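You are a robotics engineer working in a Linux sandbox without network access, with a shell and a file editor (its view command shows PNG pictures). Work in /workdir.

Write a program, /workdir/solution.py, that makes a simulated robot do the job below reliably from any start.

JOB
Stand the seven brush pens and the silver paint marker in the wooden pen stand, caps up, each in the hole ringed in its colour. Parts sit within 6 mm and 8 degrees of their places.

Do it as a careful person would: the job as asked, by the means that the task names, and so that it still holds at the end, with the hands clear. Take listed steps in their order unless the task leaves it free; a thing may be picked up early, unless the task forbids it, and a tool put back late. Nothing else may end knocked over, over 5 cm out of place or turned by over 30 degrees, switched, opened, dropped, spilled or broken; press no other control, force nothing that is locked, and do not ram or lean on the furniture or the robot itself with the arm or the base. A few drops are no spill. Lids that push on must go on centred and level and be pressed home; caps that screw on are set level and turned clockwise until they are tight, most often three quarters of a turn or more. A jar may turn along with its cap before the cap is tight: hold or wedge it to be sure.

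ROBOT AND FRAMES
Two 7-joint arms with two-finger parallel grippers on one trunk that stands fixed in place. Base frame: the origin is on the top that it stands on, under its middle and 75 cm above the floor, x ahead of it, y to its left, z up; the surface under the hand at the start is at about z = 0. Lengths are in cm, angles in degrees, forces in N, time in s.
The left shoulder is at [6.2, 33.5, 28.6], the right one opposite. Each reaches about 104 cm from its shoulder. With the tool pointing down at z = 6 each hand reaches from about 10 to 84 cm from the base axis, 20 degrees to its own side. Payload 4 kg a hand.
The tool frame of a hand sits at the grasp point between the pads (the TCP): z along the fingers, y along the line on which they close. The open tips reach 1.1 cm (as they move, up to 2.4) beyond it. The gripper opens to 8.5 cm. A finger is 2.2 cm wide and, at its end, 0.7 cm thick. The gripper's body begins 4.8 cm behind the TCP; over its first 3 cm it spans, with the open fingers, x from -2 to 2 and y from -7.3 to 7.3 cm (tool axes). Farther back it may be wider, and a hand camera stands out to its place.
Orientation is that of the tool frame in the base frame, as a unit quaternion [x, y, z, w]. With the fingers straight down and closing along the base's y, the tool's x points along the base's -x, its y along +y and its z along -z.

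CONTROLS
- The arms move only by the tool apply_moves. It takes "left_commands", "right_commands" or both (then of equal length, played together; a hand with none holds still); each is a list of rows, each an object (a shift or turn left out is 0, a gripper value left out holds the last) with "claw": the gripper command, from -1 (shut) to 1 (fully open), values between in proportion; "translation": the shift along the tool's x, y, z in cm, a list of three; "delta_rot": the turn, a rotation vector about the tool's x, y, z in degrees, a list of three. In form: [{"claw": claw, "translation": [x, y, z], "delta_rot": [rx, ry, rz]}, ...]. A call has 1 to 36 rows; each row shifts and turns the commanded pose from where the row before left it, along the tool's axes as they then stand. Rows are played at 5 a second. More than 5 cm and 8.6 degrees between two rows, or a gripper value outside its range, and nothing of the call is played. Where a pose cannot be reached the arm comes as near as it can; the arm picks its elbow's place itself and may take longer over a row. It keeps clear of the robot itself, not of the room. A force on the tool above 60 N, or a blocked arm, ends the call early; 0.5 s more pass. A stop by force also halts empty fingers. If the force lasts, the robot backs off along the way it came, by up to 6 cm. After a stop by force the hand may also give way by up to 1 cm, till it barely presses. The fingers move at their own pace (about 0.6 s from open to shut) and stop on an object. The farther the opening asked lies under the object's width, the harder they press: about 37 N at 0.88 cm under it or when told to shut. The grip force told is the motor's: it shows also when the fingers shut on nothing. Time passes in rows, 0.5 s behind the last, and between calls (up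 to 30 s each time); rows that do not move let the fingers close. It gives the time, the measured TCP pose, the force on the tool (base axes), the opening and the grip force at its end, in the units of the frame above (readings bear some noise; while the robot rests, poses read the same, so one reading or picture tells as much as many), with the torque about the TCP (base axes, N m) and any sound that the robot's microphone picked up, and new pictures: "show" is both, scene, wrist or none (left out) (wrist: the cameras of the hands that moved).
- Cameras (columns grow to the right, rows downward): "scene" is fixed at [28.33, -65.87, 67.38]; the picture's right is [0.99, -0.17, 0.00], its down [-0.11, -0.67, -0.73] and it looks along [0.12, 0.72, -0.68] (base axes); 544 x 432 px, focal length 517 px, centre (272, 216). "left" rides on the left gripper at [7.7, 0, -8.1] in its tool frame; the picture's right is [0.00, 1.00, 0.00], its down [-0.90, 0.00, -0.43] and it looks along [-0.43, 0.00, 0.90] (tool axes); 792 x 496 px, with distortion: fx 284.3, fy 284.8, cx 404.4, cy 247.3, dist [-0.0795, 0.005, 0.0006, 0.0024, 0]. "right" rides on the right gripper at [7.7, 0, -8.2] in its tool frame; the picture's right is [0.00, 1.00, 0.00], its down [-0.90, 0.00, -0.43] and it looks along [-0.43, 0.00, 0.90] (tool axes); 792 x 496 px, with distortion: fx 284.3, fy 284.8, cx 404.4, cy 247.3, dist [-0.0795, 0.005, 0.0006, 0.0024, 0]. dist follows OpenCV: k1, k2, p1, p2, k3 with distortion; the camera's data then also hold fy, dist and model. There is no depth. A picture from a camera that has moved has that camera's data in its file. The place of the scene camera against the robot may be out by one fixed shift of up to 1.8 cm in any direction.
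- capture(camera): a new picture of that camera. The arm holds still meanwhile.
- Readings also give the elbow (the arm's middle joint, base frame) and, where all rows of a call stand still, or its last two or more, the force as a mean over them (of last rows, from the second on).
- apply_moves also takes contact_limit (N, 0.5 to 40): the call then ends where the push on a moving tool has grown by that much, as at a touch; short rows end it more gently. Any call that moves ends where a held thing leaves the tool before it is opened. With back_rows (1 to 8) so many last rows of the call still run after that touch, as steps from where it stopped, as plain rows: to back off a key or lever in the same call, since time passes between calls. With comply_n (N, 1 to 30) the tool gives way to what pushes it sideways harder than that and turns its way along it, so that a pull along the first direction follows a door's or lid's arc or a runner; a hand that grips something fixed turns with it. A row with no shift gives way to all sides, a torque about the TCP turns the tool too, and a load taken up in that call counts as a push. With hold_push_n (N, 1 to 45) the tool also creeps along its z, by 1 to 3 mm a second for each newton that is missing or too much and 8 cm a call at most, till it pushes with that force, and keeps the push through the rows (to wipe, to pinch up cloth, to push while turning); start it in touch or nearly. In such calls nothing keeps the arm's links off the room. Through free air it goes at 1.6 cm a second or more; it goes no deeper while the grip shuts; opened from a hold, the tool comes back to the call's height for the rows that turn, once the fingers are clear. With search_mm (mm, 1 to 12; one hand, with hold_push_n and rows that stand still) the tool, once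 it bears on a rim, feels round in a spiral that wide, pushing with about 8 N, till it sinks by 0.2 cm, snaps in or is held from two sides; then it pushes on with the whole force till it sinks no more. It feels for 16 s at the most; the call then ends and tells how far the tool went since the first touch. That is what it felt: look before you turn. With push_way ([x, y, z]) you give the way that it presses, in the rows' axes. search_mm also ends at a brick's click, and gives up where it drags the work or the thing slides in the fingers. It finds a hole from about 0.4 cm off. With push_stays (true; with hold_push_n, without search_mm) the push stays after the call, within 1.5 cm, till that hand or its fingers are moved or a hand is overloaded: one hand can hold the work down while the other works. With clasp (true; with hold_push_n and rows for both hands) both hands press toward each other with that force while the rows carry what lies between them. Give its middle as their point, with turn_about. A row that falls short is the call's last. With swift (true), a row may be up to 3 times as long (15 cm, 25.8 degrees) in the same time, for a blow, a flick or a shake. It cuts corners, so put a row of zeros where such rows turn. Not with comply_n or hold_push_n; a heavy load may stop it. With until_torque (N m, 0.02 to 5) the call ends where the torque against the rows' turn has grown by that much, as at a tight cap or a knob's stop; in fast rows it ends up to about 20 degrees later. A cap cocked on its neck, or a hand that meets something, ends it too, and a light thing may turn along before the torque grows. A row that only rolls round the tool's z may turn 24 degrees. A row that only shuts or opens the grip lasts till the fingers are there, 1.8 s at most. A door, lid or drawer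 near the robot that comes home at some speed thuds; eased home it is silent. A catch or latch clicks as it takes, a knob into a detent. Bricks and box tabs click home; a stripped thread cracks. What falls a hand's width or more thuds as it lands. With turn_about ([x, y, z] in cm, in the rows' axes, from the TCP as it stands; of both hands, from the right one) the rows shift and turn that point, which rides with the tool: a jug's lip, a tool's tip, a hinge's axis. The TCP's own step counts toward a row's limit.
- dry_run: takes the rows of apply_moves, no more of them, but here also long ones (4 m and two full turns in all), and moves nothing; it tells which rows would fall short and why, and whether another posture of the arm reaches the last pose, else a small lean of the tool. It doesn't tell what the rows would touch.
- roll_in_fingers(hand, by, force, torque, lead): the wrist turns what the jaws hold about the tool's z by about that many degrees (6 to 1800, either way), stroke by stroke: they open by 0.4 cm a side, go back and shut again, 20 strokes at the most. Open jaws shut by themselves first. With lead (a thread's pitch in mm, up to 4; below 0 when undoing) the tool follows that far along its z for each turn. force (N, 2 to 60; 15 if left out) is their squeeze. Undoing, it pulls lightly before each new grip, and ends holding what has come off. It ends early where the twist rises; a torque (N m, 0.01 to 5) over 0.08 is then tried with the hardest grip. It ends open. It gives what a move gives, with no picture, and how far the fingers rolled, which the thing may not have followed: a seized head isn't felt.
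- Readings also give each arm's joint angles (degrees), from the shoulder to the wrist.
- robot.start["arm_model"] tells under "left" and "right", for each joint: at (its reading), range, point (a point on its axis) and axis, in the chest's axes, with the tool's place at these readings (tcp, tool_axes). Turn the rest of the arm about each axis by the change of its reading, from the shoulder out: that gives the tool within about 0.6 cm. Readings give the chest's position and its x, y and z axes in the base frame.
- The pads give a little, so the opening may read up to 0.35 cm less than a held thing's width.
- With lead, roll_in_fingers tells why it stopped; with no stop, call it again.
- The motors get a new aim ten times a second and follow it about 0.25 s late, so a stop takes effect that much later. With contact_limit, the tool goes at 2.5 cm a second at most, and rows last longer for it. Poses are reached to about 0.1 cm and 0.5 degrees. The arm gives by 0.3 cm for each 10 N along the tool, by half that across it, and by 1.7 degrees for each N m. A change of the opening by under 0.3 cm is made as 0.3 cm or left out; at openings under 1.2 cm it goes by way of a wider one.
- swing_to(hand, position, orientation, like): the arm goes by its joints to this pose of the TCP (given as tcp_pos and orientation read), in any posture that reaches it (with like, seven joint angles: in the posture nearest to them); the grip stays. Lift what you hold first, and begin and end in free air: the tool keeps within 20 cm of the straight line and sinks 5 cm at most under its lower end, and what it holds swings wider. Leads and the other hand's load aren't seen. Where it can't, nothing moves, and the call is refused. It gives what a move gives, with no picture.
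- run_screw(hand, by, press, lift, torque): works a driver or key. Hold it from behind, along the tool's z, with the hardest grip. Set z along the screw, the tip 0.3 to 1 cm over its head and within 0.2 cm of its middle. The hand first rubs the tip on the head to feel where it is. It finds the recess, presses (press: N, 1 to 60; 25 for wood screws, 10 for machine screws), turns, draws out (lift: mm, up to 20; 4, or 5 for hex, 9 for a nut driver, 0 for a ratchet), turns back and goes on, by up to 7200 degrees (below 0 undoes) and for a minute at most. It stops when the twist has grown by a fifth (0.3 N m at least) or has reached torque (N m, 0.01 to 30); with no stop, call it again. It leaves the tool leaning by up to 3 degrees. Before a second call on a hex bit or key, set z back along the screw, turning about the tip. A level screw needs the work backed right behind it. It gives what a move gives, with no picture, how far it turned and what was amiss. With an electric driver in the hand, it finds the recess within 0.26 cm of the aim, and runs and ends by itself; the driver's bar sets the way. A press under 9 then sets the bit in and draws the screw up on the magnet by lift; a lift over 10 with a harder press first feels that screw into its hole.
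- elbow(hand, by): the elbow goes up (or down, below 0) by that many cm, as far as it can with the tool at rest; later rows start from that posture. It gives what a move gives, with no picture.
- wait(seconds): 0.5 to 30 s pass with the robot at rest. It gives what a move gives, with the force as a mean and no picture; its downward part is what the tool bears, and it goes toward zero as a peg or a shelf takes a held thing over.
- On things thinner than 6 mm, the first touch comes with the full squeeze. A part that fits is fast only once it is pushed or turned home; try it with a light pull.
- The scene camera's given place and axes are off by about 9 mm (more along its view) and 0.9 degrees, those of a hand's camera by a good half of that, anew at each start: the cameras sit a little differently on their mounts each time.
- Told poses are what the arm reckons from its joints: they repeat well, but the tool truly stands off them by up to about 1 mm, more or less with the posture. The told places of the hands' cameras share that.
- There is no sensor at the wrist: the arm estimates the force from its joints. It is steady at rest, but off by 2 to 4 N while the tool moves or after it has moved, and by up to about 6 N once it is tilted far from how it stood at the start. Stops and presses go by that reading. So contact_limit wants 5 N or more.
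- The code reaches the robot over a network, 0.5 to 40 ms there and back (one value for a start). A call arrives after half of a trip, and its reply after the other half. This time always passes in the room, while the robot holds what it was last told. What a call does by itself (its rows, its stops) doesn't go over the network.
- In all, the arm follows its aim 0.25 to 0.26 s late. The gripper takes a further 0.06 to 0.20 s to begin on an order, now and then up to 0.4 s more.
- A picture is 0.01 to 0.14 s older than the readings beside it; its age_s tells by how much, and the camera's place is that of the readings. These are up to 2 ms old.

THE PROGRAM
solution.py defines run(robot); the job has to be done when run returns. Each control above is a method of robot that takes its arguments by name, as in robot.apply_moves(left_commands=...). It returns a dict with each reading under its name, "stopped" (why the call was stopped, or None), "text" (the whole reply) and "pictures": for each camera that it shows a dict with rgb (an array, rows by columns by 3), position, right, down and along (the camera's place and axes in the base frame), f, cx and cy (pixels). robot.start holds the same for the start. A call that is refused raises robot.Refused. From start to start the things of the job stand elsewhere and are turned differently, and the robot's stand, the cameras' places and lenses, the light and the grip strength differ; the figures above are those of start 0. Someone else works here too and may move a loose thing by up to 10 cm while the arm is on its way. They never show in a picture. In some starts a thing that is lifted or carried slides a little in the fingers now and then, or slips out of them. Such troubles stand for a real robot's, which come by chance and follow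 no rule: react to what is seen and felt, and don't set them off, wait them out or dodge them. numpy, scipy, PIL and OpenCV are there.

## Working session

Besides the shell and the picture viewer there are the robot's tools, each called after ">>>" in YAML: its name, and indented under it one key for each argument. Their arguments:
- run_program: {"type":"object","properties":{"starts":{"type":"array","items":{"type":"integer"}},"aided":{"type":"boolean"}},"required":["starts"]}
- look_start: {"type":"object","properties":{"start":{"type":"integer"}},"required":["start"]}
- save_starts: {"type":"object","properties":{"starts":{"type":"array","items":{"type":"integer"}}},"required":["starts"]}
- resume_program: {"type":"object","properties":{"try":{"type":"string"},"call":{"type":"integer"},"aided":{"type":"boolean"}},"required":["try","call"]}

Start 0 reads:
time: 0.0
left_tcp_pos: [36.05, 10.87, 35.92]
left_orientation: [0.0, 1.0, 0.0, 0.0]
left_contact_force: [0.0, 0.0, 0.0]
left_moment: [0.0, 0.0, 0.0]
left_width: 8.53
left_grip_force: 0.2
left_joint angles: [16.9, 9.6, -23.3, 87.2, 3.8, 84.0, 139.7]
left_elbow: [12.61, 31.61, 70.11]
right_tcp_pos: [47.43, -26.52, 32.99]
right_orientation: [0.001, 1.0, 0.0, 0.001]
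right_contact_force: [0.0, 0.0, 0.0]
right_moment: [0.0, 0.0, 0.0]
right_width: 8.53
right_grip_force: 0.0
right_joint angles: [-35.7, 32.4, -76.1, 83.0, 31.4, 88.5, 141.1]
right_elbow: [23.29, -46.7, 64.41]
chest position: [-0.0, 0.0, 28.59]
chest axes: [[1.0, -0.0002, 0.0], [0.0002, 1.0, 0.0], [0.0, 0.0, 1.0]]
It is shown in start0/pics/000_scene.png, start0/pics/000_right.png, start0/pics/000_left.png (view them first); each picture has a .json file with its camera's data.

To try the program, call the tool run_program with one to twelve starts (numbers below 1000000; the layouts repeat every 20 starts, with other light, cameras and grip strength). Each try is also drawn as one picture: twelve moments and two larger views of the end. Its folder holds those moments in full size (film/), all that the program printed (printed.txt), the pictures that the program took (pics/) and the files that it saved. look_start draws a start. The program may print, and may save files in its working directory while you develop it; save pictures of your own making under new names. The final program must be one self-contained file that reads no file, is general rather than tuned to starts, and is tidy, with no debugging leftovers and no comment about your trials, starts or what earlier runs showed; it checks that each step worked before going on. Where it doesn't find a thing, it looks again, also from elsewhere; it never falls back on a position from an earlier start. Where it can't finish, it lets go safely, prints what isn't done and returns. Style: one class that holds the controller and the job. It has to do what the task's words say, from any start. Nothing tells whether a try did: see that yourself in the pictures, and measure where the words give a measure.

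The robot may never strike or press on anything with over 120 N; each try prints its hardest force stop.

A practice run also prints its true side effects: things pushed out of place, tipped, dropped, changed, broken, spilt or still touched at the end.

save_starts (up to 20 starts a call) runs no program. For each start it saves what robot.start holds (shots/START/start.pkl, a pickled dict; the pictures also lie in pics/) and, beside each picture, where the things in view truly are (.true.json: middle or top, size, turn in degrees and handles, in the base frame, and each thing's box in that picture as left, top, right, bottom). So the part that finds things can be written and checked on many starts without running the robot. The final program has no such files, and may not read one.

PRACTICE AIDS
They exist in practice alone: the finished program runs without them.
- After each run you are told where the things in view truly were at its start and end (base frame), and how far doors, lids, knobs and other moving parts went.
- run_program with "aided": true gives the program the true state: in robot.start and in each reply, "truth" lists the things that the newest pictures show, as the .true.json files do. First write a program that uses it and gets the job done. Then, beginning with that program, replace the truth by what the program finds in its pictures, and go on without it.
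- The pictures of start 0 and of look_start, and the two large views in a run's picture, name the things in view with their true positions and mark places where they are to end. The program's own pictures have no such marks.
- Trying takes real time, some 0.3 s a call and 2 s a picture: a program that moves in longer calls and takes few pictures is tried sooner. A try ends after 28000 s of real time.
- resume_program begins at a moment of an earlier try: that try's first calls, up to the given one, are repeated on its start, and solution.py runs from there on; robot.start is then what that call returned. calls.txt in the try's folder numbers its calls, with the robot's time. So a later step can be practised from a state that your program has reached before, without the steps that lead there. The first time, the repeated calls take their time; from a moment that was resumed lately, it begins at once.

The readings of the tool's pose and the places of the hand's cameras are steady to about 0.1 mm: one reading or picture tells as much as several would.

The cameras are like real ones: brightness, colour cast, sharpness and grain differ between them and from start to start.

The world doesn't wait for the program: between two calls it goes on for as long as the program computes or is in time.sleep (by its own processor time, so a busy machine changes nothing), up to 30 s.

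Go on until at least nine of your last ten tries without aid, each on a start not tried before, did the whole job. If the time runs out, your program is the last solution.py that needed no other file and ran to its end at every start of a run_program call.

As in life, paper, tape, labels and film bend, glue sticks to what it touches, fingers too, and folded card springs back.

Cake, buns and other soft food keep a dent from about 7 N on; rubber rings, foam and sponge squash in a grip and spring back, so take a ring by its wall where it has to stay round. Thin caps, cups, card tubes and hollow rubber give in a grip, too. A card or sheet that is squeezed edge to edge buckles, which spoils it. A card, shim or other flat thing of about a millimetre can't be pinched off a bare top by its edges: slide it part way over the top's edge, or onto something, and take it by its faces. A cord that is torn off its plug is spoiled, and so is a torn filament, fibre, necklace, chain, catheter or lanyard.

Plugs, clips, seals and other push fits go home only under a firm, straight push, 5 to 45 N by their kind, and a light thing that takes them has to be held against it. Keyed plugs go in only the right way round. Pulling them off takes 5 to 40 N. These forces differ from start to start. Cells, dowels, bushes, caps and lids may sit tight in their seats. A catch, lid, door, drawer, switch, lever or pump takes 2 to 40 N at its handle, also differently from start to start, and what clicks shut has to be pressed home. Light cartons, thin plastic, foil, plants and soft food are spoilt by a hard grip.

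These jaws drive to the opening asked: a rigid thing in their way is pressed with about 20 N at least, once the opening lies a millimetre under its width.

```bash
cd /workdir; ls -laR . | head -50; for f in start0/pics/*.json; do echo $f; cat $f; echo; done; nproc; python3 -c "import cv2, scipy, numpy; print(cv2.__version__, scipy.__version__, numpy.__version__)"
```

```text
.:
total 16
drwxr-xr-x  4 agent agent 4096 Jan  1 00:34 .
drwxr-xr-x 22 root  root  4096 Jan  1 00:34 ..
drwxr-xr-x  2 agent agent 4096 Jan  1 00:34 pics
drwxr-xr-x  3 agent agent 4096 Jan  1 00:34 start0

./pics:
total 8
drwxr-xr-x 2 agent agent 4096 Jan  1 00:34 .
drwxr-xr-x 4 agent agent 4096 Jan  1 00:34 ..

./start0:
total 12
drwxr-xr-x 3 agent agent 4096 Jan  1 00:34 .
drwxr-xr-x 4 agent agent 4096 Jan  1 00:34 ..
drwxr-xr-x 2 agent agent 4096 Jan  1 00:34 pics

./start0/pics:
total 1484
drwxr-xr-x 2 agent agent   4096 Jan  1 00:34 .
drwxr-xr-x 3 agent agent   4096 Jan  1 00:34 ..
-rw-r--r-- 1 agent agent    271 Jan  1  1970 000_left.json
-rw-r--r-- 1 agent agent 593871 Jan  1  1970 000_left.png
-rw-r--r-- 1 agent agent    272 Jan  1  1970 000_right.json
-rw-r--r-- 1 agent agent 543272 Jan  1  1970 000_right.png
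-rw-r--r-- 1 agent agent    196 Jan  1  1970 000_scene.json
-rw-r--r-- 1 agent agent 359935 Jan  1  1970 000_scene.png
start0/pics/000_left.json
{"position": [28.33, 10.82, 44.01], "right": [0.0022, 1.0, -0.0015], "down": [0.9029, -0.0013, 0.4299], "along": [0.4299, -0.0024, -0.9029], "f": 284.3, "cx": 404.4, "cy": 247.3, "fy": 284.8, "dist": [-0.0795, 0.005, 0.0006, 0.0024, 0], "model": "radial", "age_s": 0.025}
start0/pics/000_right.json
{"position": [39.73, -26.54, 41.15], "right": [0.0031, 1.0, -0.0015], "down": [0.9024, -0.0021, 0.4309], "along": [0.4309, -0.0026, -0.9024], "f": 284.3, "cx": 404.4, "cy": 247.3, "fy": 284.8, "dist": [-0.0795, 0.005, 0.0006, 0.0024, 0], "model": "radial", "age_s": 0.031}
start0/pics/000_scene.json
{"position": [28.33, -65.87, 67.38], "right": [0.9862, -0.1657, 0.0], "down": [-0.1129, -0.6719, -0.7319], "along": [0.1213, 0.7218, -0.6814], "f": 516.9, "cx": 272.0, "cy": 216.0, "age_s": 0.047}
2
4.12.0 1.16.1 2.3.5
```

View /workdir/start0/pics/000_scene.png

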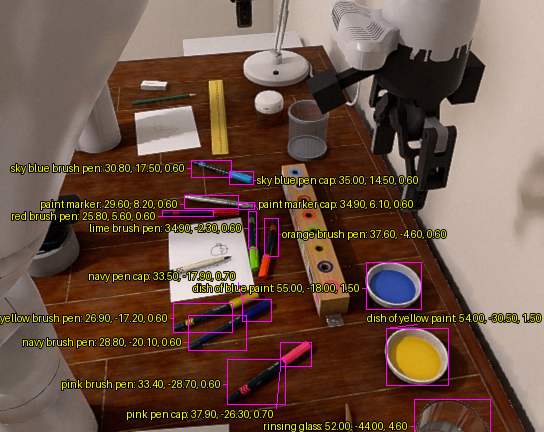

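View /workdir/start0/pics/000_left.png

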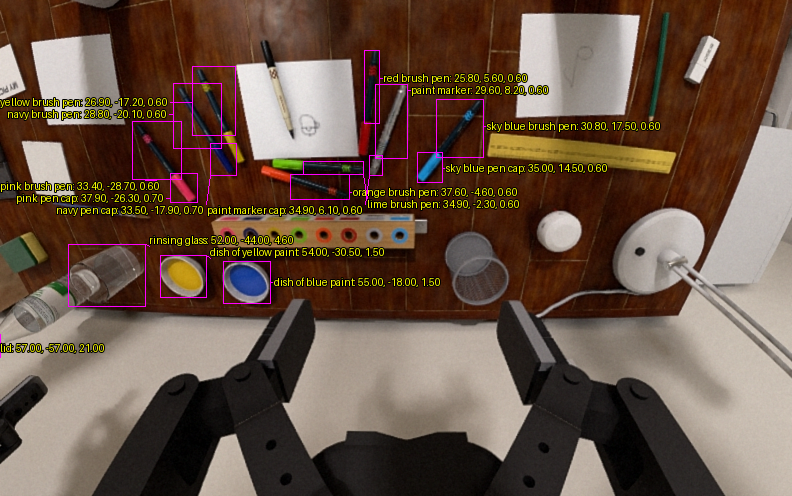

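View /workdir/start0/pics/000_right.png

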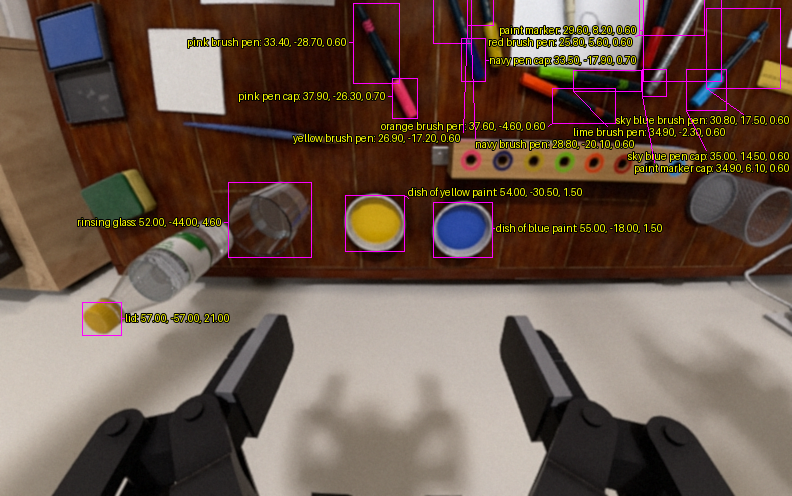

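>>> save_starts:
  starts: [0,1,2,3,4,5,6,7,8,9,10,11,12,13,14,15,16,17,18,19]

```text
shots/0: start.pkl, pics/000_scene.true.json, pics/000_right.true.json, pics/000_left.true.json
shots/1: start.pkl, pics/000_scene.true.json, pics/000_right.true.json, pics/000_left.true.json
shots/2: start.pkl, pics/000_scene.true.json, pics/000_right.true.json, pics/000_left.true.json
shots/3: start.pkl, pics/000_scene.true.json, pics/000_right.true.json, pics/000_left.true.json
shots/4: start.pkl, pics/000_scene.true.json, pics/000_right.true.json, pics/000_left.true.json
shots/5: start.pkl, pics/000_scene.true.json, pics/000_right.true.json, pics/000_left.true.json
shots/6: start.pkl, pics/000_scene.true.json, pics/000_right.true.json, pics/000_left.true.json
shots/7: start.pkl, pics/000_scene.true.json, pics/000_right.true.json, pics/000_left.true.json
shots/8: start.pkl, pics/000_scene.true.json, pics/000_right.true.json, pics/000_left.true.json
shots/9: start.pkl, pics/000_scene.true.json, pics/000_right.true.json, pics/000_left.true.json
shots/10: start.pkl, pics/000_scene.true.json, pics/000_right.true.json, pics/000_left.true.json
shots/11: start.pkl, pics/000_scene.true.json, pics/000_right.true.json, pics/000_left.true.json
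shots/12: start.pkl, pics/000_scene.true.json, pics/000_right.true.json, pics/000_left.true.json
shots/13: start.pkl, pics/000_scene.true.json, pics/000_right.true.json, pics/000_left.true.json
shots/14: start.pkl, pics/000_scene.true.json, pics/000_right.true.json, pics/000_left.true.json
shots/15: start.pkl, pics/000_scene.true.json, pics/000_right.true.json, pics/000_left.true.json
shots/16: start.pkl, pics/000_scene.true.json, pics/000_right.true.json, pics/000_left.true.json
shots/17: start.pkl, pics/000_scene.true.json, pics/000_right.true.json, pics/000_left.true.json
shots/18: start.pkl, pics/000_scene.true.json, pics/000_right.true.json, pics/000_left.true.json
shots/19: start.pkl, pics/000_scene.true.json, pics/000_right.true.json, pics/000_left.true.json
```

```bash
cd /workdir; ls -R shots/0; cat shots/0/pics/000_left.true.json; echo; python3 -c "
import pickle
d=pickle.load(open('shots/0/start.pkl','rb'))
for k,v in d.items():
    if k=='pictures':
        for c,p in v.items(): print(c,{a:(b.shape if hasattr(b,'shape') and a=='rgb' else b) for a,b in p.items()})
    else: print(k,':',v)
"
```

```text
shots/0:
pics
start.pkl

shots/0/pics:
000_left.json
000_left.png
000_left.true.json
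000_right.json
000_right.png
000_right.true.json
000_scene.json
000_scene.png
000_scene.true.json
{"time_s": 0.0, "things": [{"name": "sky blue brush pen", "centre": [30.8, 17.5, 0.6], "size": [1.1, 1.1, 13.0], "yaw": -127.0, "tilt": 90, "foot_top_z": [0.0, 1.2], "box": [436, 99, 483, 157]}, {"name": "paint marker", "centre": [29.6, 8.2, 0.6], "size": [1.1, 1.1, 12.6], "yaw": -112.0, "tilt": 90, "foot_top_z": [0.0, 1.1], "box": [375, 84, 407, 158]}, {"name": "red brush pen", "centre": [25.8, 5.6, 0.6], "size": [1.1, 1.1, 13.0], "yaw": -99.0, "tilt": 90, "foot_top_z": [0.0, 1.2], "box": [364, 50, 379, 123]}, {"name": "orange brush pen", "centre": [37.6, -4.6, 0.6], "size": [1.1, 1.1, 13.0], "yaw": 161.0, "tilt": 90, "foot_top_z": [0.0, 1.2], "box": [290, 174, 349, 199]}, {"name": "lime brush pen", "centre": [34.9, -2.3, 0.6], "size": [1.1, 1.1, 13.0], "yaw": 175.0, "tilt": 90, "foot_top_z": [0.0, 1.2], "box": [303, 161, 363, 174]}, {"name": "yellow brush pen", "centre": [26.9, -17.2, 0.6], "size": [1.1, 1.1, 13.0], "yaw": -73.0, "tilt": 90, "foot_top_z": [0.0, 1.2], "box": [192, 66, 235, 135]}, {"name": "navy brush pen", "centre": [28.8, -20.1, 0.6], "size": [1.1, 1.1, 13.0], "yaw": -66.0, "tilt": 90, "foot_top_z": [0.0, 1.2], "box": [173, 83, 221, 148]}, {"name": "pink brush pen", "centre": [33.4, -28.7, 0.6], "size": [1.1, 1.1, 13.0], "yaw": -62.0, "tilt": 90, "foot_top_z": [0.0, 1.2], "box": [132, 121, 181, 179]}, {"name": "dish of yellow paint", "centre": [54.0, -30.5, 1.5], "size": [8.5, 8.3, 3.0], "yaw": -90.0, "tilt": 0, "foot_top_z": [0.0, 3.0], "box": [160, 255, 206, 297]}, {"name": "pink pen cap", "centre": [37.9, -26.3, 0.7], "size": [1.3, 1.4, 4.7], "yaw": -62.0, "tilt": 90, "foot_top_z": [0.0, 1.4], "box": [170, 173, 197, 202]}, {"name": "dish of blue paint",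 "centre": [55.0, -18.0, 1.5], "size": [8.5, 8.3, 3.0], "yaw": -90.0, "tilt": 0, "foot_top_z": [0.0, 3.0], "box": [223, 261, 270, 303]}, {"name": "lid", "centre": [57.0, -57.0, 21.0], "size": [3.2, 3.2, 1.3], "yaw": -90.0, "tilt": 0, "foot_top_z": [20.4, 21.7], "box": [-24, 334, 0, 357]}, {"name": "rinsing glass", "centre": [52.0, -44.0, 4.6], "size": [8.0, 7.8, 9.2], "yaw": -90.0, "tilt": 0, "foot_top_z": [0.0, 9.2], "box": [68, 244, 145, 306]}, {"name": "sky blue pen cap", "centre": [35.0, 14.5, 0.6], "size": [1.4, 1.2, 4.7], "yaw": -127.0, "tilt": 90, "foot_top_z": [0.0, 1.3], "box": [417, 152, 442, 182]}, {"name": "paint marker cap", "centre": [34.9, 6.1, 0.6], "size": [1.3, 1.1, 2.8], "yaw": -112.0, "tilt": 90, "foot_top_z": [0.0, 1.1], "box": [369, 155, 382, 175]}, {"name": "navy pen cap", "centre": [33.5, -17.9, 0.7], "size": [1.3, 1.4, 4.7], "yaw": -66.0, "tilt": 90, "foot_top_z": [0.0, 1.4], "box": [210, 143, 236, 175]}]}
stopped : None
text : time: 0.0
left_tcp_pos: [36.05, 10.87, 35.92]
left_orientation: [0.0, 1.0, 0.0, 0.0]
left_contact_force: [0.0, 0.0, 0.0]
left_moment: [0.0, 0.0, 0.0]
left_width: 8.53
left_grip_force: 0.2
left_joint angles: [16.9, 9.6, -23.3, 87.2, 3.8, 84.0, 139.7]
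left_elbow: [12.61, 31.61, 70.11]
right_tcp_pos: [47.43, -26.52, 32.99]
right_orientation: [0.001, 1.0, 0.0, 0.001]
right_contact_force: [0.0, 0.0, 0.0]
right_moment: [0.0, 0.0, 0.0]
right_width: 8.53
right_grip_force: 0.0
right_joint angles: [-35.7, 32.4, -76.1, 83.0, 31.4, 88.5, 141.1]
right_elbow: [23.29, -46.7, 64.41]
chest position: [-0.0, 0.0, 28.59]
chest axes: [[1.0, -0.0002, 0.0], [0.0002, 1.0, 0.0], [0.0, 0.0, 1.0]]
time : 0.0
left_tcp_pos : [36.05, 10.87, 35.92]
left_orientation : [0.0, 1.0, 0.0, 0.0]
left_contact_force : [0.0, 0.0, 0.0]
left_moment : [0.0, 0.0, 0.0]
left_width : 8.53
left_grip_force : 0.2
left_joint angles : [16.9, 9.6, -23.3, 87.2, 3.8, 84.0, 139.7]
left_elbow : [12.61, 31.61, 70.11]
right_tcp_pos : [47.43, -26.52, 32.99]
right_orientation : [0.001, 1.0, 0.0, 0.001]
right_contact_force : [0.0, 0.0, 0.0]
right_moment : [0.0, 0.0, 0.0]
right_width : 8.53
right_grip_force : 0.0
right_joint angles : [-35.7, 32.4, -76.1, 83.0, 31.4, 88.5, 141.1]
right_elbow : [23.29, -46.7, 64.41]
chest position : [-0.0, 0.0, 28.59]
chest axes : [[1.0, -0.0002, 0.0], [0.0002, 1.0, 0.0], [0.0, 0.0, 1.0]]
scene {'position': array([ 28.33, -65.87,  67.38]), 'right': array([ 0.9862, -0.1657,  0.    ]), 'down': array([-0.1129, -0.6719, -0.7319]), 'along': array([ 0.1213,  0.7218, -0.6814]), 'f': 516.9, 'cx': 272.0, 'cy': 216.0, 'age_s': 0.047, 'rgb': (432, 544, 3)}
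right {'position': array([ 39.73, -26.54,  41.15]), 'right': array([ 0.0031,  1.    , -0.0015]), 'down': array([ 0.9024, -0.0021,  0.4309]), 'along': array([ 0.4309, -0.0026, -0.9024]), 'f': 284.3, 'cx': 404.4, 'cy': 247.3, 'fy': 284.8, 'dist': array([-0.0795,  0.005 ,  0.0006,  0.0024,  0.    ]), 'model': 'radial', 'age_s': 0.031, 'rgb': (496, 792, 3)}
left {'position': array([28.33, 10.82, 44.01]), 'right': array([ 0.0022,  1.    , -0.0015]), 'down': array([ 0.9029, -0.0013,  0.4299]), 'along': array([ 0.4299, -0.0024, -0.9029]), 'f': 284.3, 'cx': 404.4, 'cy': 247.3, 'fy': 284.8, 'dist': array([-0.0795,  0.005 ,  0.0006,  0.0024,  0.    ]), 'model': 'radial', 'age_s': 0.025, 'rgb': (496, 792, 3)}
arm_model : {'left': {'at': [16.91, 9.57, -23.28, 87.19, 3.78, 84.02, 139.71], 'range': [[-175.0, 175.0], [-126.0, 126.0], [-175.0, 175.0], [2.0, 145.0], [-175.0, 175.0], [-117.0, 117.0], [-175.0, 175.0]], 'point': [[6.0, 33.0, -12.83], [6.16, 33.51, 0.0], [9.69, 33.11, 20.75], [12.63, 31.6, 41.54], [28.03, 17.71, 39.41], [36.05, 10.88, 38.3], [36.04, 10.87, 21.56]], 'axis': [[0.0, 0.0, -1.0], [0.2909, 0.9568, 0.0], [0.1591, -0.0484, 0.9861], [0.6401, 0.7655, -0.0657], [0.7586, -0.6432, -0.1041], [0.6467, 0.7627, -0.0001], [-0.0001, 0.0, -1.0]], 'slides': [False, False, False, False, False, False, False], 'tcp': [36.04, 10.87, 7.35], 'tool_axes': [[-1.0, 0.0001, 0.0001], [0.0001, 1.0, 0.0], [-0.0001, 0.0, -1.0]]}, 'right': {'at': [-35.68, 32.43, -76.07, 83.02, 31.41, 88.49, 141.1], 'range': [[-175.0, 175.0], [-126.0, 126.0], [-175.0, 175.0], [2.0, 145.0], [-175.0, 175.0], [-117.0, 117.0], [-175.0, 175.0]], 'point': [[6.0, -33.0, -12.83], [5.69, -33.44, 0.0], [14.48, -40.54, 17.76], [23.31, -46.69, 35.85], [39.2, -33.19, 35.65], [47.44, -26.54, 35.38], [47.45, -26.52, 18.63]],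 'axis': [[0.0, 0.0, 1.0], [0.5833, 0.8123, 0.0], [-0.4356, 0.3128, -0.844], [-0.525, 0.6733, 0.5205], [-0.7787, -0.6269, 0.0256], [-0.6271, 0.7789, -0.0005], [-0.0009, 0.0, 1.0]], 'slides': [False, False, False, False, False, False, False], 'tcp': [47.46, -26.52, 4.43], 'tool_axes': [[-1.0, 0.001, -0.0009], [0.001, 1.0, 0.0], [0.0009, 0.0, -1.0]]}}
```

View /workdir/shots/0/pics/000_left.png

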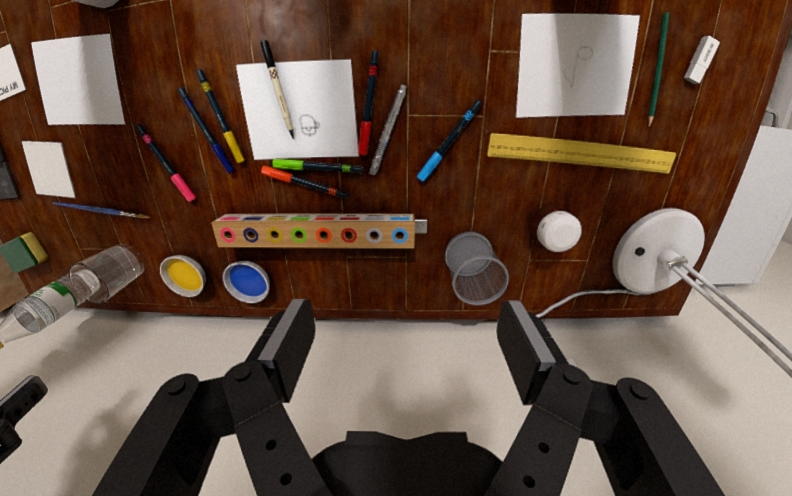

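```bash
cd /workdir; cat > mont.py <<'E'
import sys, cv2, numpy as np
def mont(files, out, cols, crop=None, scale=1.0):
    ims=[]
    for f in files:
        im=cv2.imread(f)
        if crop: im=im[crop[1]:crop[3],crop[0]:crop[2]]
        if scale!=1: im=cv2.resize(im,None,fx=scale,fy=scale,interpolation=cv2.INTER_CUBIC if scale>1 else cv2.INTER_AREA)
        im=im.copy()
        cv2.putText(im,f[-32:],(4,14),0,0.45,(0,255,255),1)
        ims.append(im)
    while len(ims)%cols: ims.append(np.zeros_like(ims[0]))
    cv2.imwrite(out,np.vstack([np.hstack(ims[i:i+cols]) for i in range(0,len(ims),cols)]))
E
python3 -c "
from mont import *
mont([f'shots/{i}/pics/000_left.png' for i in range(1,9)],'pics/m1.png',2,(0,0,792,360))
mont([f'shots/{i}/pics/000_left.png' for i in range(9,20)],'pics/m2.png',2,(0,0,792,330))
"
python3 - <<'E'
import json,pickle
for i in range(20):
    T={}
    for c in ('left','right','scene'):
        for t in json.load(open(f'/workdir/shots/{i}/pics/000_{c}.true.json'))['things']: T[t['name']]=t
    d=pickle.load(open(f'/workdir/shots/{i}/start.pkl','rb'))
    print(i,d['left_tcp_pos'],d['right_tcp_pos'],d['left_orientation'],d['right_orientation'],d['chest position'])
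    print('   ',[(n.replace(' brush pen',''),t['centre'][:2],t['yaw']) for n,t in T.items() if ('pen' in n or 'marker' in n) and 'cap' not in n])
    if i<2: print(list(T))
E
```

```text
0 [36.05, 10.87, 35.92] [47.43, -26.52, 32.99] [0.0, 1.0, 0.0, 0.0] [0.001, 1.0, 0.0, 0.001] [-0.0, 0.0, 28.59]
    [('sky blue', [30.8, 17.5], -127.0), ('paint marker', [29.6, 8.2], -112.0), ('red', [25.8, 5.6], -99.0), ('orange', [37.6, -4.6], 161.0), ('lime', [34.9, -2.3], 175.0), ('yellow', [26.9, -17.2], -73.0), ('navy', [28.8, -20.1], -66.0), ('pink', [33.4, -28.7], -62.0)]
['sky blue brush pen', 'paint marker', 'red brush pen', 'orange brush pen', 'lime brush pen', 'yellow brush pen', 'navy brush pen', 'pink brush pen', 'dish of yellow paint', 'pink pen cap', 'dish of blue paint', 'lid', 'rinsing glass', 'sky blue pen cap', 'paint marker cap', 'navy pen cap']
1 [42.11, 18.41, 35.97] [43.62, -14.52, 30.39] [0.0, 1.0, 0.0, 0.0] [0.0, 1.0, 0.0, 0.0] [-0.01, 0.01, 28.58]
    [('sky blue', [39.0, 21.3], -88.0), ('paint marker', [34.6, 13.2], -112.0), ('red', [30.8, 10.6], -99.0), ('orange', [42.1, -0.5], 164.0), ('lime', [39.9, 2.7], 175.0), ('yellow', [31.9, -12.2], -73.0), ('navy', [41.9, -23.6], -66.0), ('pink', [33.5, -17.6], -66.0), ('drawing marker', [30.4, -2.2], -79.0)]
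['sky blue brush pen', 'paint marker', 'red brush pen', 'orange brush pen', 'lime brush pen', 'yellow brush pen', 'navy brush pen', 'pink brush pen', 'pink pen cap', 'navy pen cap', 'yellow pen cap', 'orange pen cap', 'lime pen cap', 'dish of blue paint', 'dish of yellow paint', 'drawing marker']
2 [49.1, 23.12, 29.08] [49.76, -21.78, 25.26] [0.001, 1.0, -0.001, 0.0] [0.0, 1.0, 0.0, 0.0] [0.0, 0.01, 28.55]
    [('sky blue', [35.6, 20.6], -112.0), ('paint marker', [34.6, 13.2], -112.0), ('red', [30.8, 10.6], -99.0), ('orange', [42.1, -0.5], 164.0), ('lime', [39.9, 2.7], 175.0), ('yellow', [25.7, -10.2], -94.0), ('navy', [44.1, -24.4], -59.0), ('pink', [28.2, -18.1], -92.0), ('pen pot', [55.0, 27.0], -90.0)]
3 [36.07, 28.51, 35.55] [44.83, -10.46, 29.47] [0.001, 1.0, 0.0, 0.0] [0.0, 1.0, -0.001, 0.001] [0.01, 0.0, 28.59]
    [('sky blue', [29.7, 24.8], -102.0), ('paint marker', [29.6, 18.2], -112.0), ('red', [22.5, 15.9], -94.0), ('orange', [37.1, 4.5], 164.0), ('lime', [34.9, 7.7], 175.0), ('yellow', [26.9, -7.2], -73.0), ('navy', [37.7, -20.0], -98.0), ('pink', [27.8, -12.6], -67.0), ('pen pot', [50.0, 32.0], -90.0)]
4 [44.17, 12.77, 34.13] [42.14, -34.38, 31.85] [0.0, 1.0, 0.0, 0.0] [0.001, 1.0, 0.0, 0.001] [0.02, 0.02, 28.57]
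    [('sky blue', [28.8, 6.1], -115.0), ('paint marker', [31.4, 10.8], -132.0), ('red', [25.8, 0.6], -99.0), ('orange', [37.1, -10.5], 164.0), ('lime', [34.9, -7.3], 175.0), ('yellow', [38.2, -32.6], -83.0), ('navy', [28.8, -25.1], -66.0), ('pink', [28.5, -27.6], -66.0), ('pen pot', [50.0, 17.0], -90.0)]
5 [45.89, 29.05, 35.13] [44.54, -11.36, 26.18] [0.0, 1.0, 0.0, 0.0] [0.0, 1.0, -0.001, 0.0] [-0.01, 0.01, 28.58]
    [('sky blue', [38.7, 23.1], -119.0), ('paint marker', [34.6, 18.2], -112.0), ('red', [30.8, 15.6], -99.0), ('orange', [42.1, 4.5], 164.0), ('lime', [39.9, 7.7], 175.0), ('yellow', [31.9, -7.2], -73.0), ('navy', [33.8, -10.1], -66.0), ('pink', [41.9, -17.1], -77.0), ('pen pot', [55.0, 32.0], -90.0)]
6 [44.52, 11.38, 30.53] [44.43, -31.28, 28.97] [0.0, 1.0, -0.001, 0.0] [0.001, 1.0, 0.0, 0.0] [-0.01, 0.01, 28.59]
    [('sky blue', [28.8, 6.1], -115.0), ('paint marker', [29.6, 3.2], -112.0), ('red', [25.8, 0.6], -99.0), ('orange', [37.1, -10.5], 164.0), ('lime', [34.9, -7.3], 175.0), ('yellow', [26.9, -22.2], -73.0), ('navy', [35.4, -31.1], -43.0), ('pink', [23.5, -28.9], -89.0), ('pen pot', [50.0, 17.0], -90.0)]
7 [47.78, 25.87, 32.38] [42.79, -16.9, 34.07] [0.0, 1.0, 0.001, -0.001] [0.0, 1.0, 0.0, 0.0] [-0.0, -0.01, 28.57]
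    [('sky blue', [33.9, 16.1], -115.0), ('paint marker', [35.3, 20.5], -107.0), ('red', [29.3, 9.7], -88.0), ('orange', [42.1, -0.5], 164.0), ('lime', [39.9, 2.7], 175.0), ('yellow', [31.9, -12.2], -73.0), ('navy', [33.8, -15.1], -66.0), ('pink', [40.2, -23.3], -48.0), ('pen pot', [55.0, 27.0], -90.0)]
8 [49.25, 22.93, 27.99] [45.18, -8.83, 26.75] [0.001, 1.0, -0.001, 0.001] [0.001, 1.0, 0.0, 0.0] [-0.0, 0.0, 28.58]
    [('sky blue', [34.7, 21.9], -130.0), ('paint marker', [34.6, 13.2], -112.0), ('red', [29.4, 9.9], -92.0), ('orange', [41.8, -0.1], 168.0), ('lime', [39.9, 2.7], 175.0), ('yellow', [31.9, -12.2], -73.0), ('navy', [33.8, -15.1], -66.0), ('pink', [38.8, -23.6], -76.0), ('pen pot', [55.0, 27.0], -90.0)]
9 [42.49, 17.5, 34.96] [51.38, -25.91, 28.7] [0.001, 1.0, -0.001, 0.0] [0.0, 1.0, 0.001, -0.001] [-0.0, 0.01, 28.57]
    [('sky blue', [33.0, 17.7], -104.0), ('paint marker', [29.6, 8.2], -112.0), ('red', [25.7, 5.5], -100.0), ('orange', [37.1, -5.5], 164.0), ('lime', [34.9, -2.3], 175.0), ('yellow', [26.9, -17.2], -73.0), ('navy', [28.8, -20.1], -65.0), ('pink', [29.2, -28.7], -52.0), ('pen pot', [50.0, 22.0], -90.0)]
10 [40.39, 21.89, 35.9] [44.54, -11.53, 33.46] [0.002, 1.0, 0.0, 0.0] [0.0, 1.0, 0.0, 0.0] [-0.0, -0.01, 28.58]
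    [('sky blue', [30.4, 17.4], -114.0), ('paint marker', [34.6, 13.2], -112.0), ('red', [30.8, 10.6], -99.0), ('orange', [42.5, 0.7], 168.0), ('lime', [39.9, 2.7], 175.0), ('yellow', [31.9, -12.2], -73.0), ('navy', [33.8, -15.1], -66.0), ('pink', [36.9, -24.2], -56.0), ('pen pot', [55.0, 27.0], -90.0)]
11 [41.53, 44.82, 31.44] [37.34, -4.41, 30.75] [0.0, 1.0, 0.0, 0.0] [0.0, 1.0, 0.0, 0.0] [-0.01, 0.01, 28.58]
    [('sky blue', [36.2, 32.6], -122.0), ('paint marker', [34.6, 23.2], -112.0), ('red', [30.8, 20.6], -99.0), ('orange', [42.5, 7.9], 171.0), ('lime', [39.9, 12.7], 175.0), ('yellow', [31.9, -2.2], -73.0), ('navy', [33.8, -5.1], -66.0), ('pink', [33.1, -13.3], -55.0), ('pen pot', [55.0, 37.0], -90.0)]
12 [41.32, 20.21, 35.09] [43.4, -15.15, 31.32] [0.001, 1.0, 0.0, 0.0] [0.0, 1.0, 0.0, -0.001] [-0.0, 0.01, 28.57]
    [('sky blue', [29.3, 16.1], -123.0), ('paint marker', [29.6, 8.2], -112.0), ('red', [22.8, 6.6], -98.0), ('orange', [37.1, -5.5], 164.0), ('lime', [34.9, -2.3], 175.0), ('yellow', [26.9, -17.2], -73.0), ('navy', [28.8, -20.1], -66.0), ('pink', [27.1, -27.8], -64.0), ('pen pot', [50.0, 22.0], -90.0)]
13 [44.79, 43.83, 28.33] [45.7, -5.13, 26.3] [0.0, 1.0, 0.0, -0.001] [0.0, 1.0, 0.0, 0.0] [0.0, 0.01, 28.59]
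    [('sky blue', [37.0, 28.1], -89.0), ('paint marker', [29.6, 18.2], -112.0), ('red', [22.8, 16.5], -100.0), ('orange', [37.1, 4.5], 164.0), ('lime', [34.9, 7.7], 175.0), ('yellow', [26.9, -7.2], -73.0), ('navy', [28.8, -10.1], -65.0), ('pink', [25.4, -13.3], -75.0), ('pen pot', [50.0, 32.0], -90.0)]
14 [43.45, 42.47, 30.38] [36.88, -7.08, 32.77] [0.0, 1.0, 0.0, -0.001] [-0.001, 1.0, 0.001, -0.001] [0.01, -0.01, 28.58]
    [('sky blue', [28.8, 25.3], -118.0), ('paint marker', [29.6, 18.2], -112.0), ('red', [25.8, 15.6], -99.0), ('orange', [37.5, 5.0], 161.0), ('lime', [34.9, 7.7], 175.0), ('yellow', [38.1, -19.6], -86.0), ('navy', [28.8, -10.1], -66.0), ('pink', [27.4, -12.9], -69.0), ('pen pot', [50.0, 32.0], -90.0)]
15 [45.45, 29.75, 33.0] [37.08, -6.17, 30.43] [0.0, 1.0, 0.0, 0.0] [-0.001, 1.0, 0.0, 0.001] [0.0, 0.01, 28.58]
    [('sky blue', [28.8, 21.1], -115.0), ('paint marker', [31.8, 26.2], -140.0), ('red', [25.8, 15.6], -99.0), ('orange', [37.1, 4.5], 164.0), ('lime', [34.9, 7.7], 175.0), ('yellow', [26.9, -7.2], -73.0), ('navy', [38.0, -20.6], -85.0), ('pink', [23.9, -14.2], -55.0), ('pen pot', [50.0, 32.0], -90.0)]
16 [41.17, 20.45, 34.36] [48.5, -24.48, 33.27] [0.0, 1.0, 0.0, 0.0] [0.0, 1.0, 0.0, 0.001] [0.01, -0.0, 28.58]
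    [('sky blue', [28.9, 15.0], -130.0), ('paint marker', [29.6, 8.2], -112.0), ('red', [25.8, 5.6], -99.0), ('orange', [37.1, -5.5], 164.0), ('lime', [34.9, -2.3], 175.0), ('yellow', [26.9, -17.2], -73.0), ('navy', [28.8, -20.1], -66.0), ('pink', [30.8, -25.0], -59.0), ('pen pot', [50.0, 22.0], -90.0)]
17 [40.01, 22.64, 34.22] [43.75, -14.15, 32.12] [0.0, 1.0, 0.0, 0.0] [0.001, 1.0, 0.0, 0.0] [0.03, -0.0, 28.57]
    [('sky blue', [33.7, 21.7], -100.0), ('paint marker', [29.6, 13.2], -112.0), ('red', [24.8, 11.2], -102.0), ('orange', [37.1, -0.5], 164.0), ('lime', [34.9, 2.7], 175.0), ('yellow', [26.9, -12.2], -73.0), ('navy', [30.3, -22.3], -77.0), ('pink', [28.5, -17.6], -66.0), ('pen pot', [50.0, 27.0], -90.0)]
18 [40.88, 20.98, 30.54] [43.01, -16.27, 29.52] [0.001, 1.0, 0.0, 0.0] [0.001, 1.0, 0.001, 0.001] [-0.01, 0.03, 28.57]
    [('sky blue', [34.8, 22.4], -123.0), ('paint marker', [34.6, 13.2], -112.0), ('red', [30.8, 10.6], -99.0), ('orange', [42.2, 0.7], 170.0), ('lime', [39.9, 2.7], 175.0), ('yellow', [33.6, -11.3], -75.0), ('navy', [41.0, -22.9], -57.0), ('pink', [33.5, -17.6], -66.0), ('pen pot', [55.0, 27.0], -90.0)]
19 [49.57, 22.2, 26.92] [43.11, -16.01, 31.56] [0.0, 1.0, 0.0, 0.001] [0.0, 1.0, 0.0, 0.0] [0.0, 0.01, 28.57]
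    [('sky blue', [33.8, 16.1], -115.0), ('paint marker', [38.9, 18.9], -110.0), ('red', [28.6, 10.6], -98.0), ('orange', [42.1, -0.5], 164.0), ('lime', [39.9, 2.7], 175.0), ('yellow', [40.6, -23.8], -87.0), ('navy', [33.8, -15.1], -65.0), ('pink', [33.5, -17.6], -66.0), ('pen pot', [55.0, 27.0], -90.0)]
```

View /workdir/pics/m1.png

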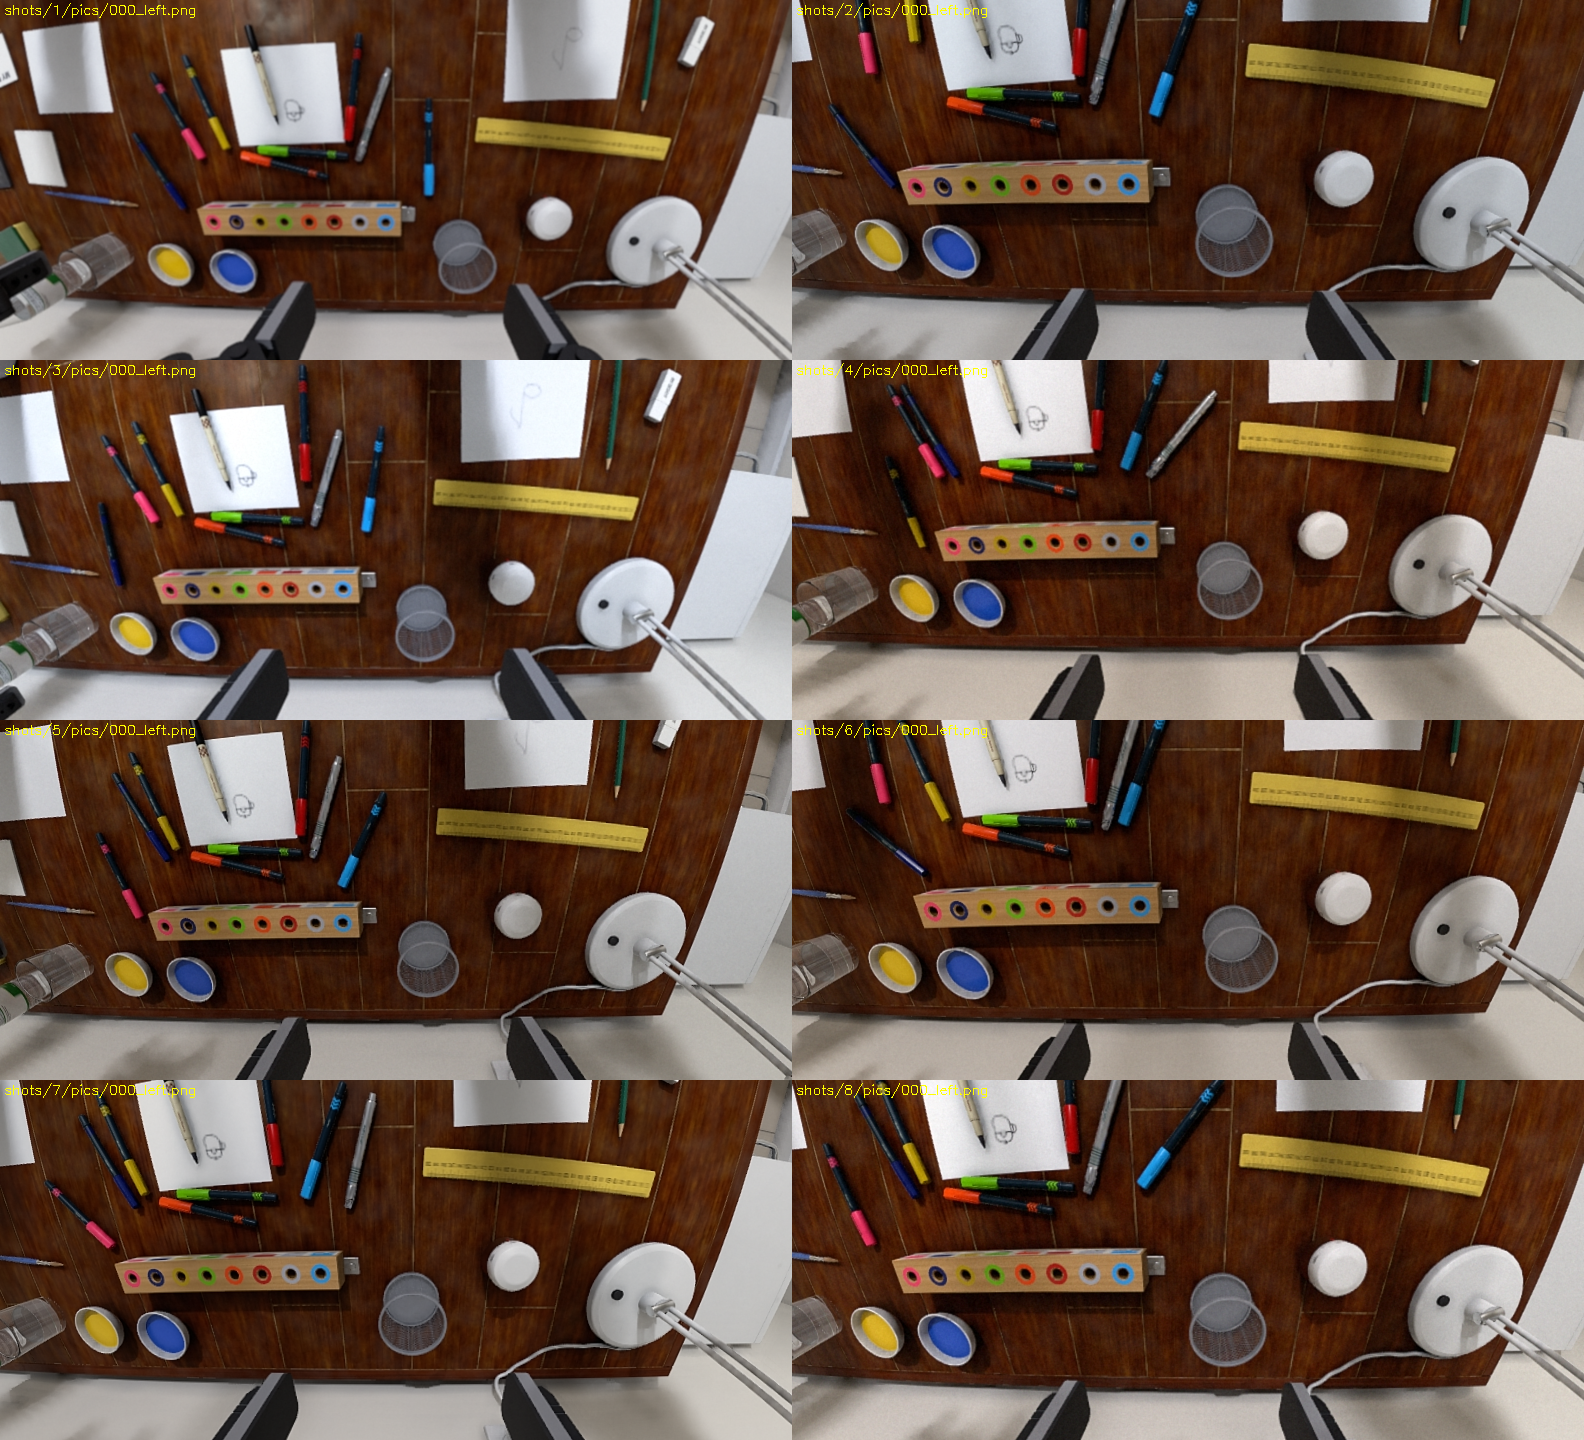

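View /workdir/pics/m2.png

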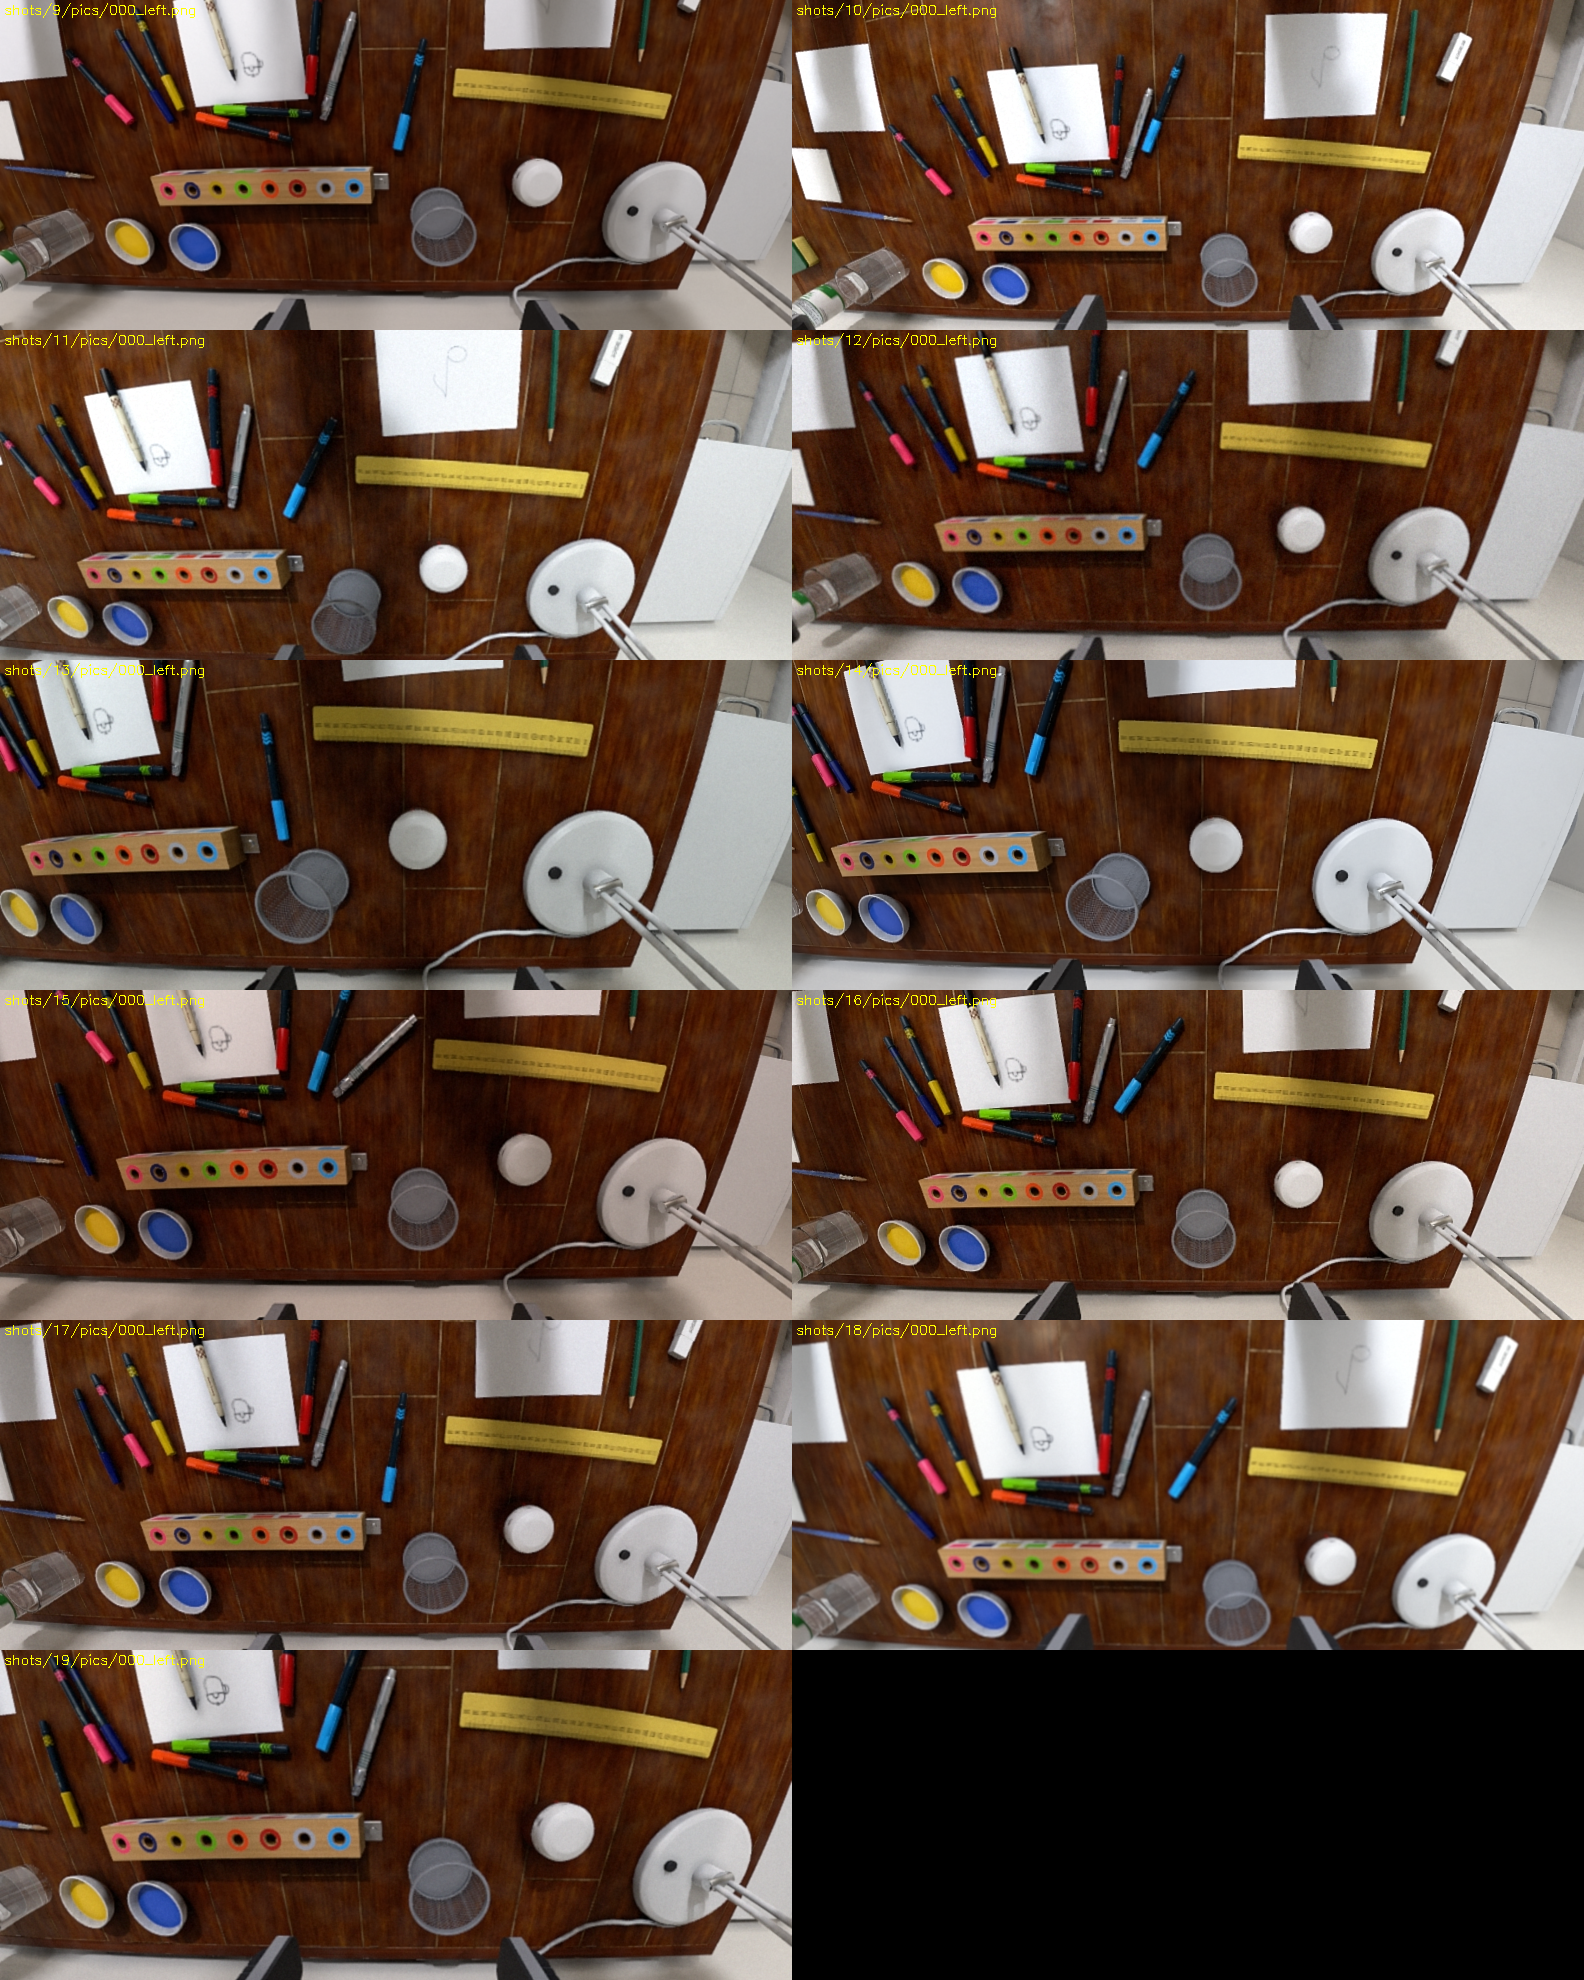

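>>> look_start:
  start: 4

```text
time: 0.0
left_tcp_pos: [44.17, 12.77, 34.13]
left_orientation: [0.0, 1.0, 0.0, 0.0]
left_contact_force: [0.0, 0.0, 0.0]
left_moment: [0.0, 0.0, 0.0]
left_width: 8.51
left_grip_force: 0.0
left_joint angles: [7.0, 19.1, -29.9, 79.7, 9.5, 83.7, 143.4]
left_elbow: [19.49, 32.01, 68.4]
right_tcp_pos: [42.14, -34.38, 31.85]
right_orientation: [0.001, 1.0, 0.0, 0.001]
right_contact_force: [0.0, 0.0, 0.0]
right_moment: [0.0, 0.0, 0.0]
right_width: 8.51
right_grip_force: 0.1
right_joint angles: [118.3, -40.9, 76.4, 97.7, 39.6, 92.9, 136.4]
right_elbow: [19.72, -56.4, 60.81]
chest position: [0.02, 0.02, 28.57]
chest axes: [[1.0, -0.0002, 0.0], [0.0002, 1.0, 0.0], [0.0, 0.0, 1.0]]
pictures: runs/002_start4/pics/000_scene.png, runs/002_start4/pics/000_right.png, runs/002_start4/pics/000_left.png
```

```bash
cd /workdir; python3 -c "
from mont import *
mont([f'shots/{i}/pics/000_scene.png' for i in range(0,12)],'pics/m3.png',3)
mont([f'shots/{i}/pics/000_right.png' for i in range(0,8)],'pics/m4.png',2)
"
```

```text
(no output)
```

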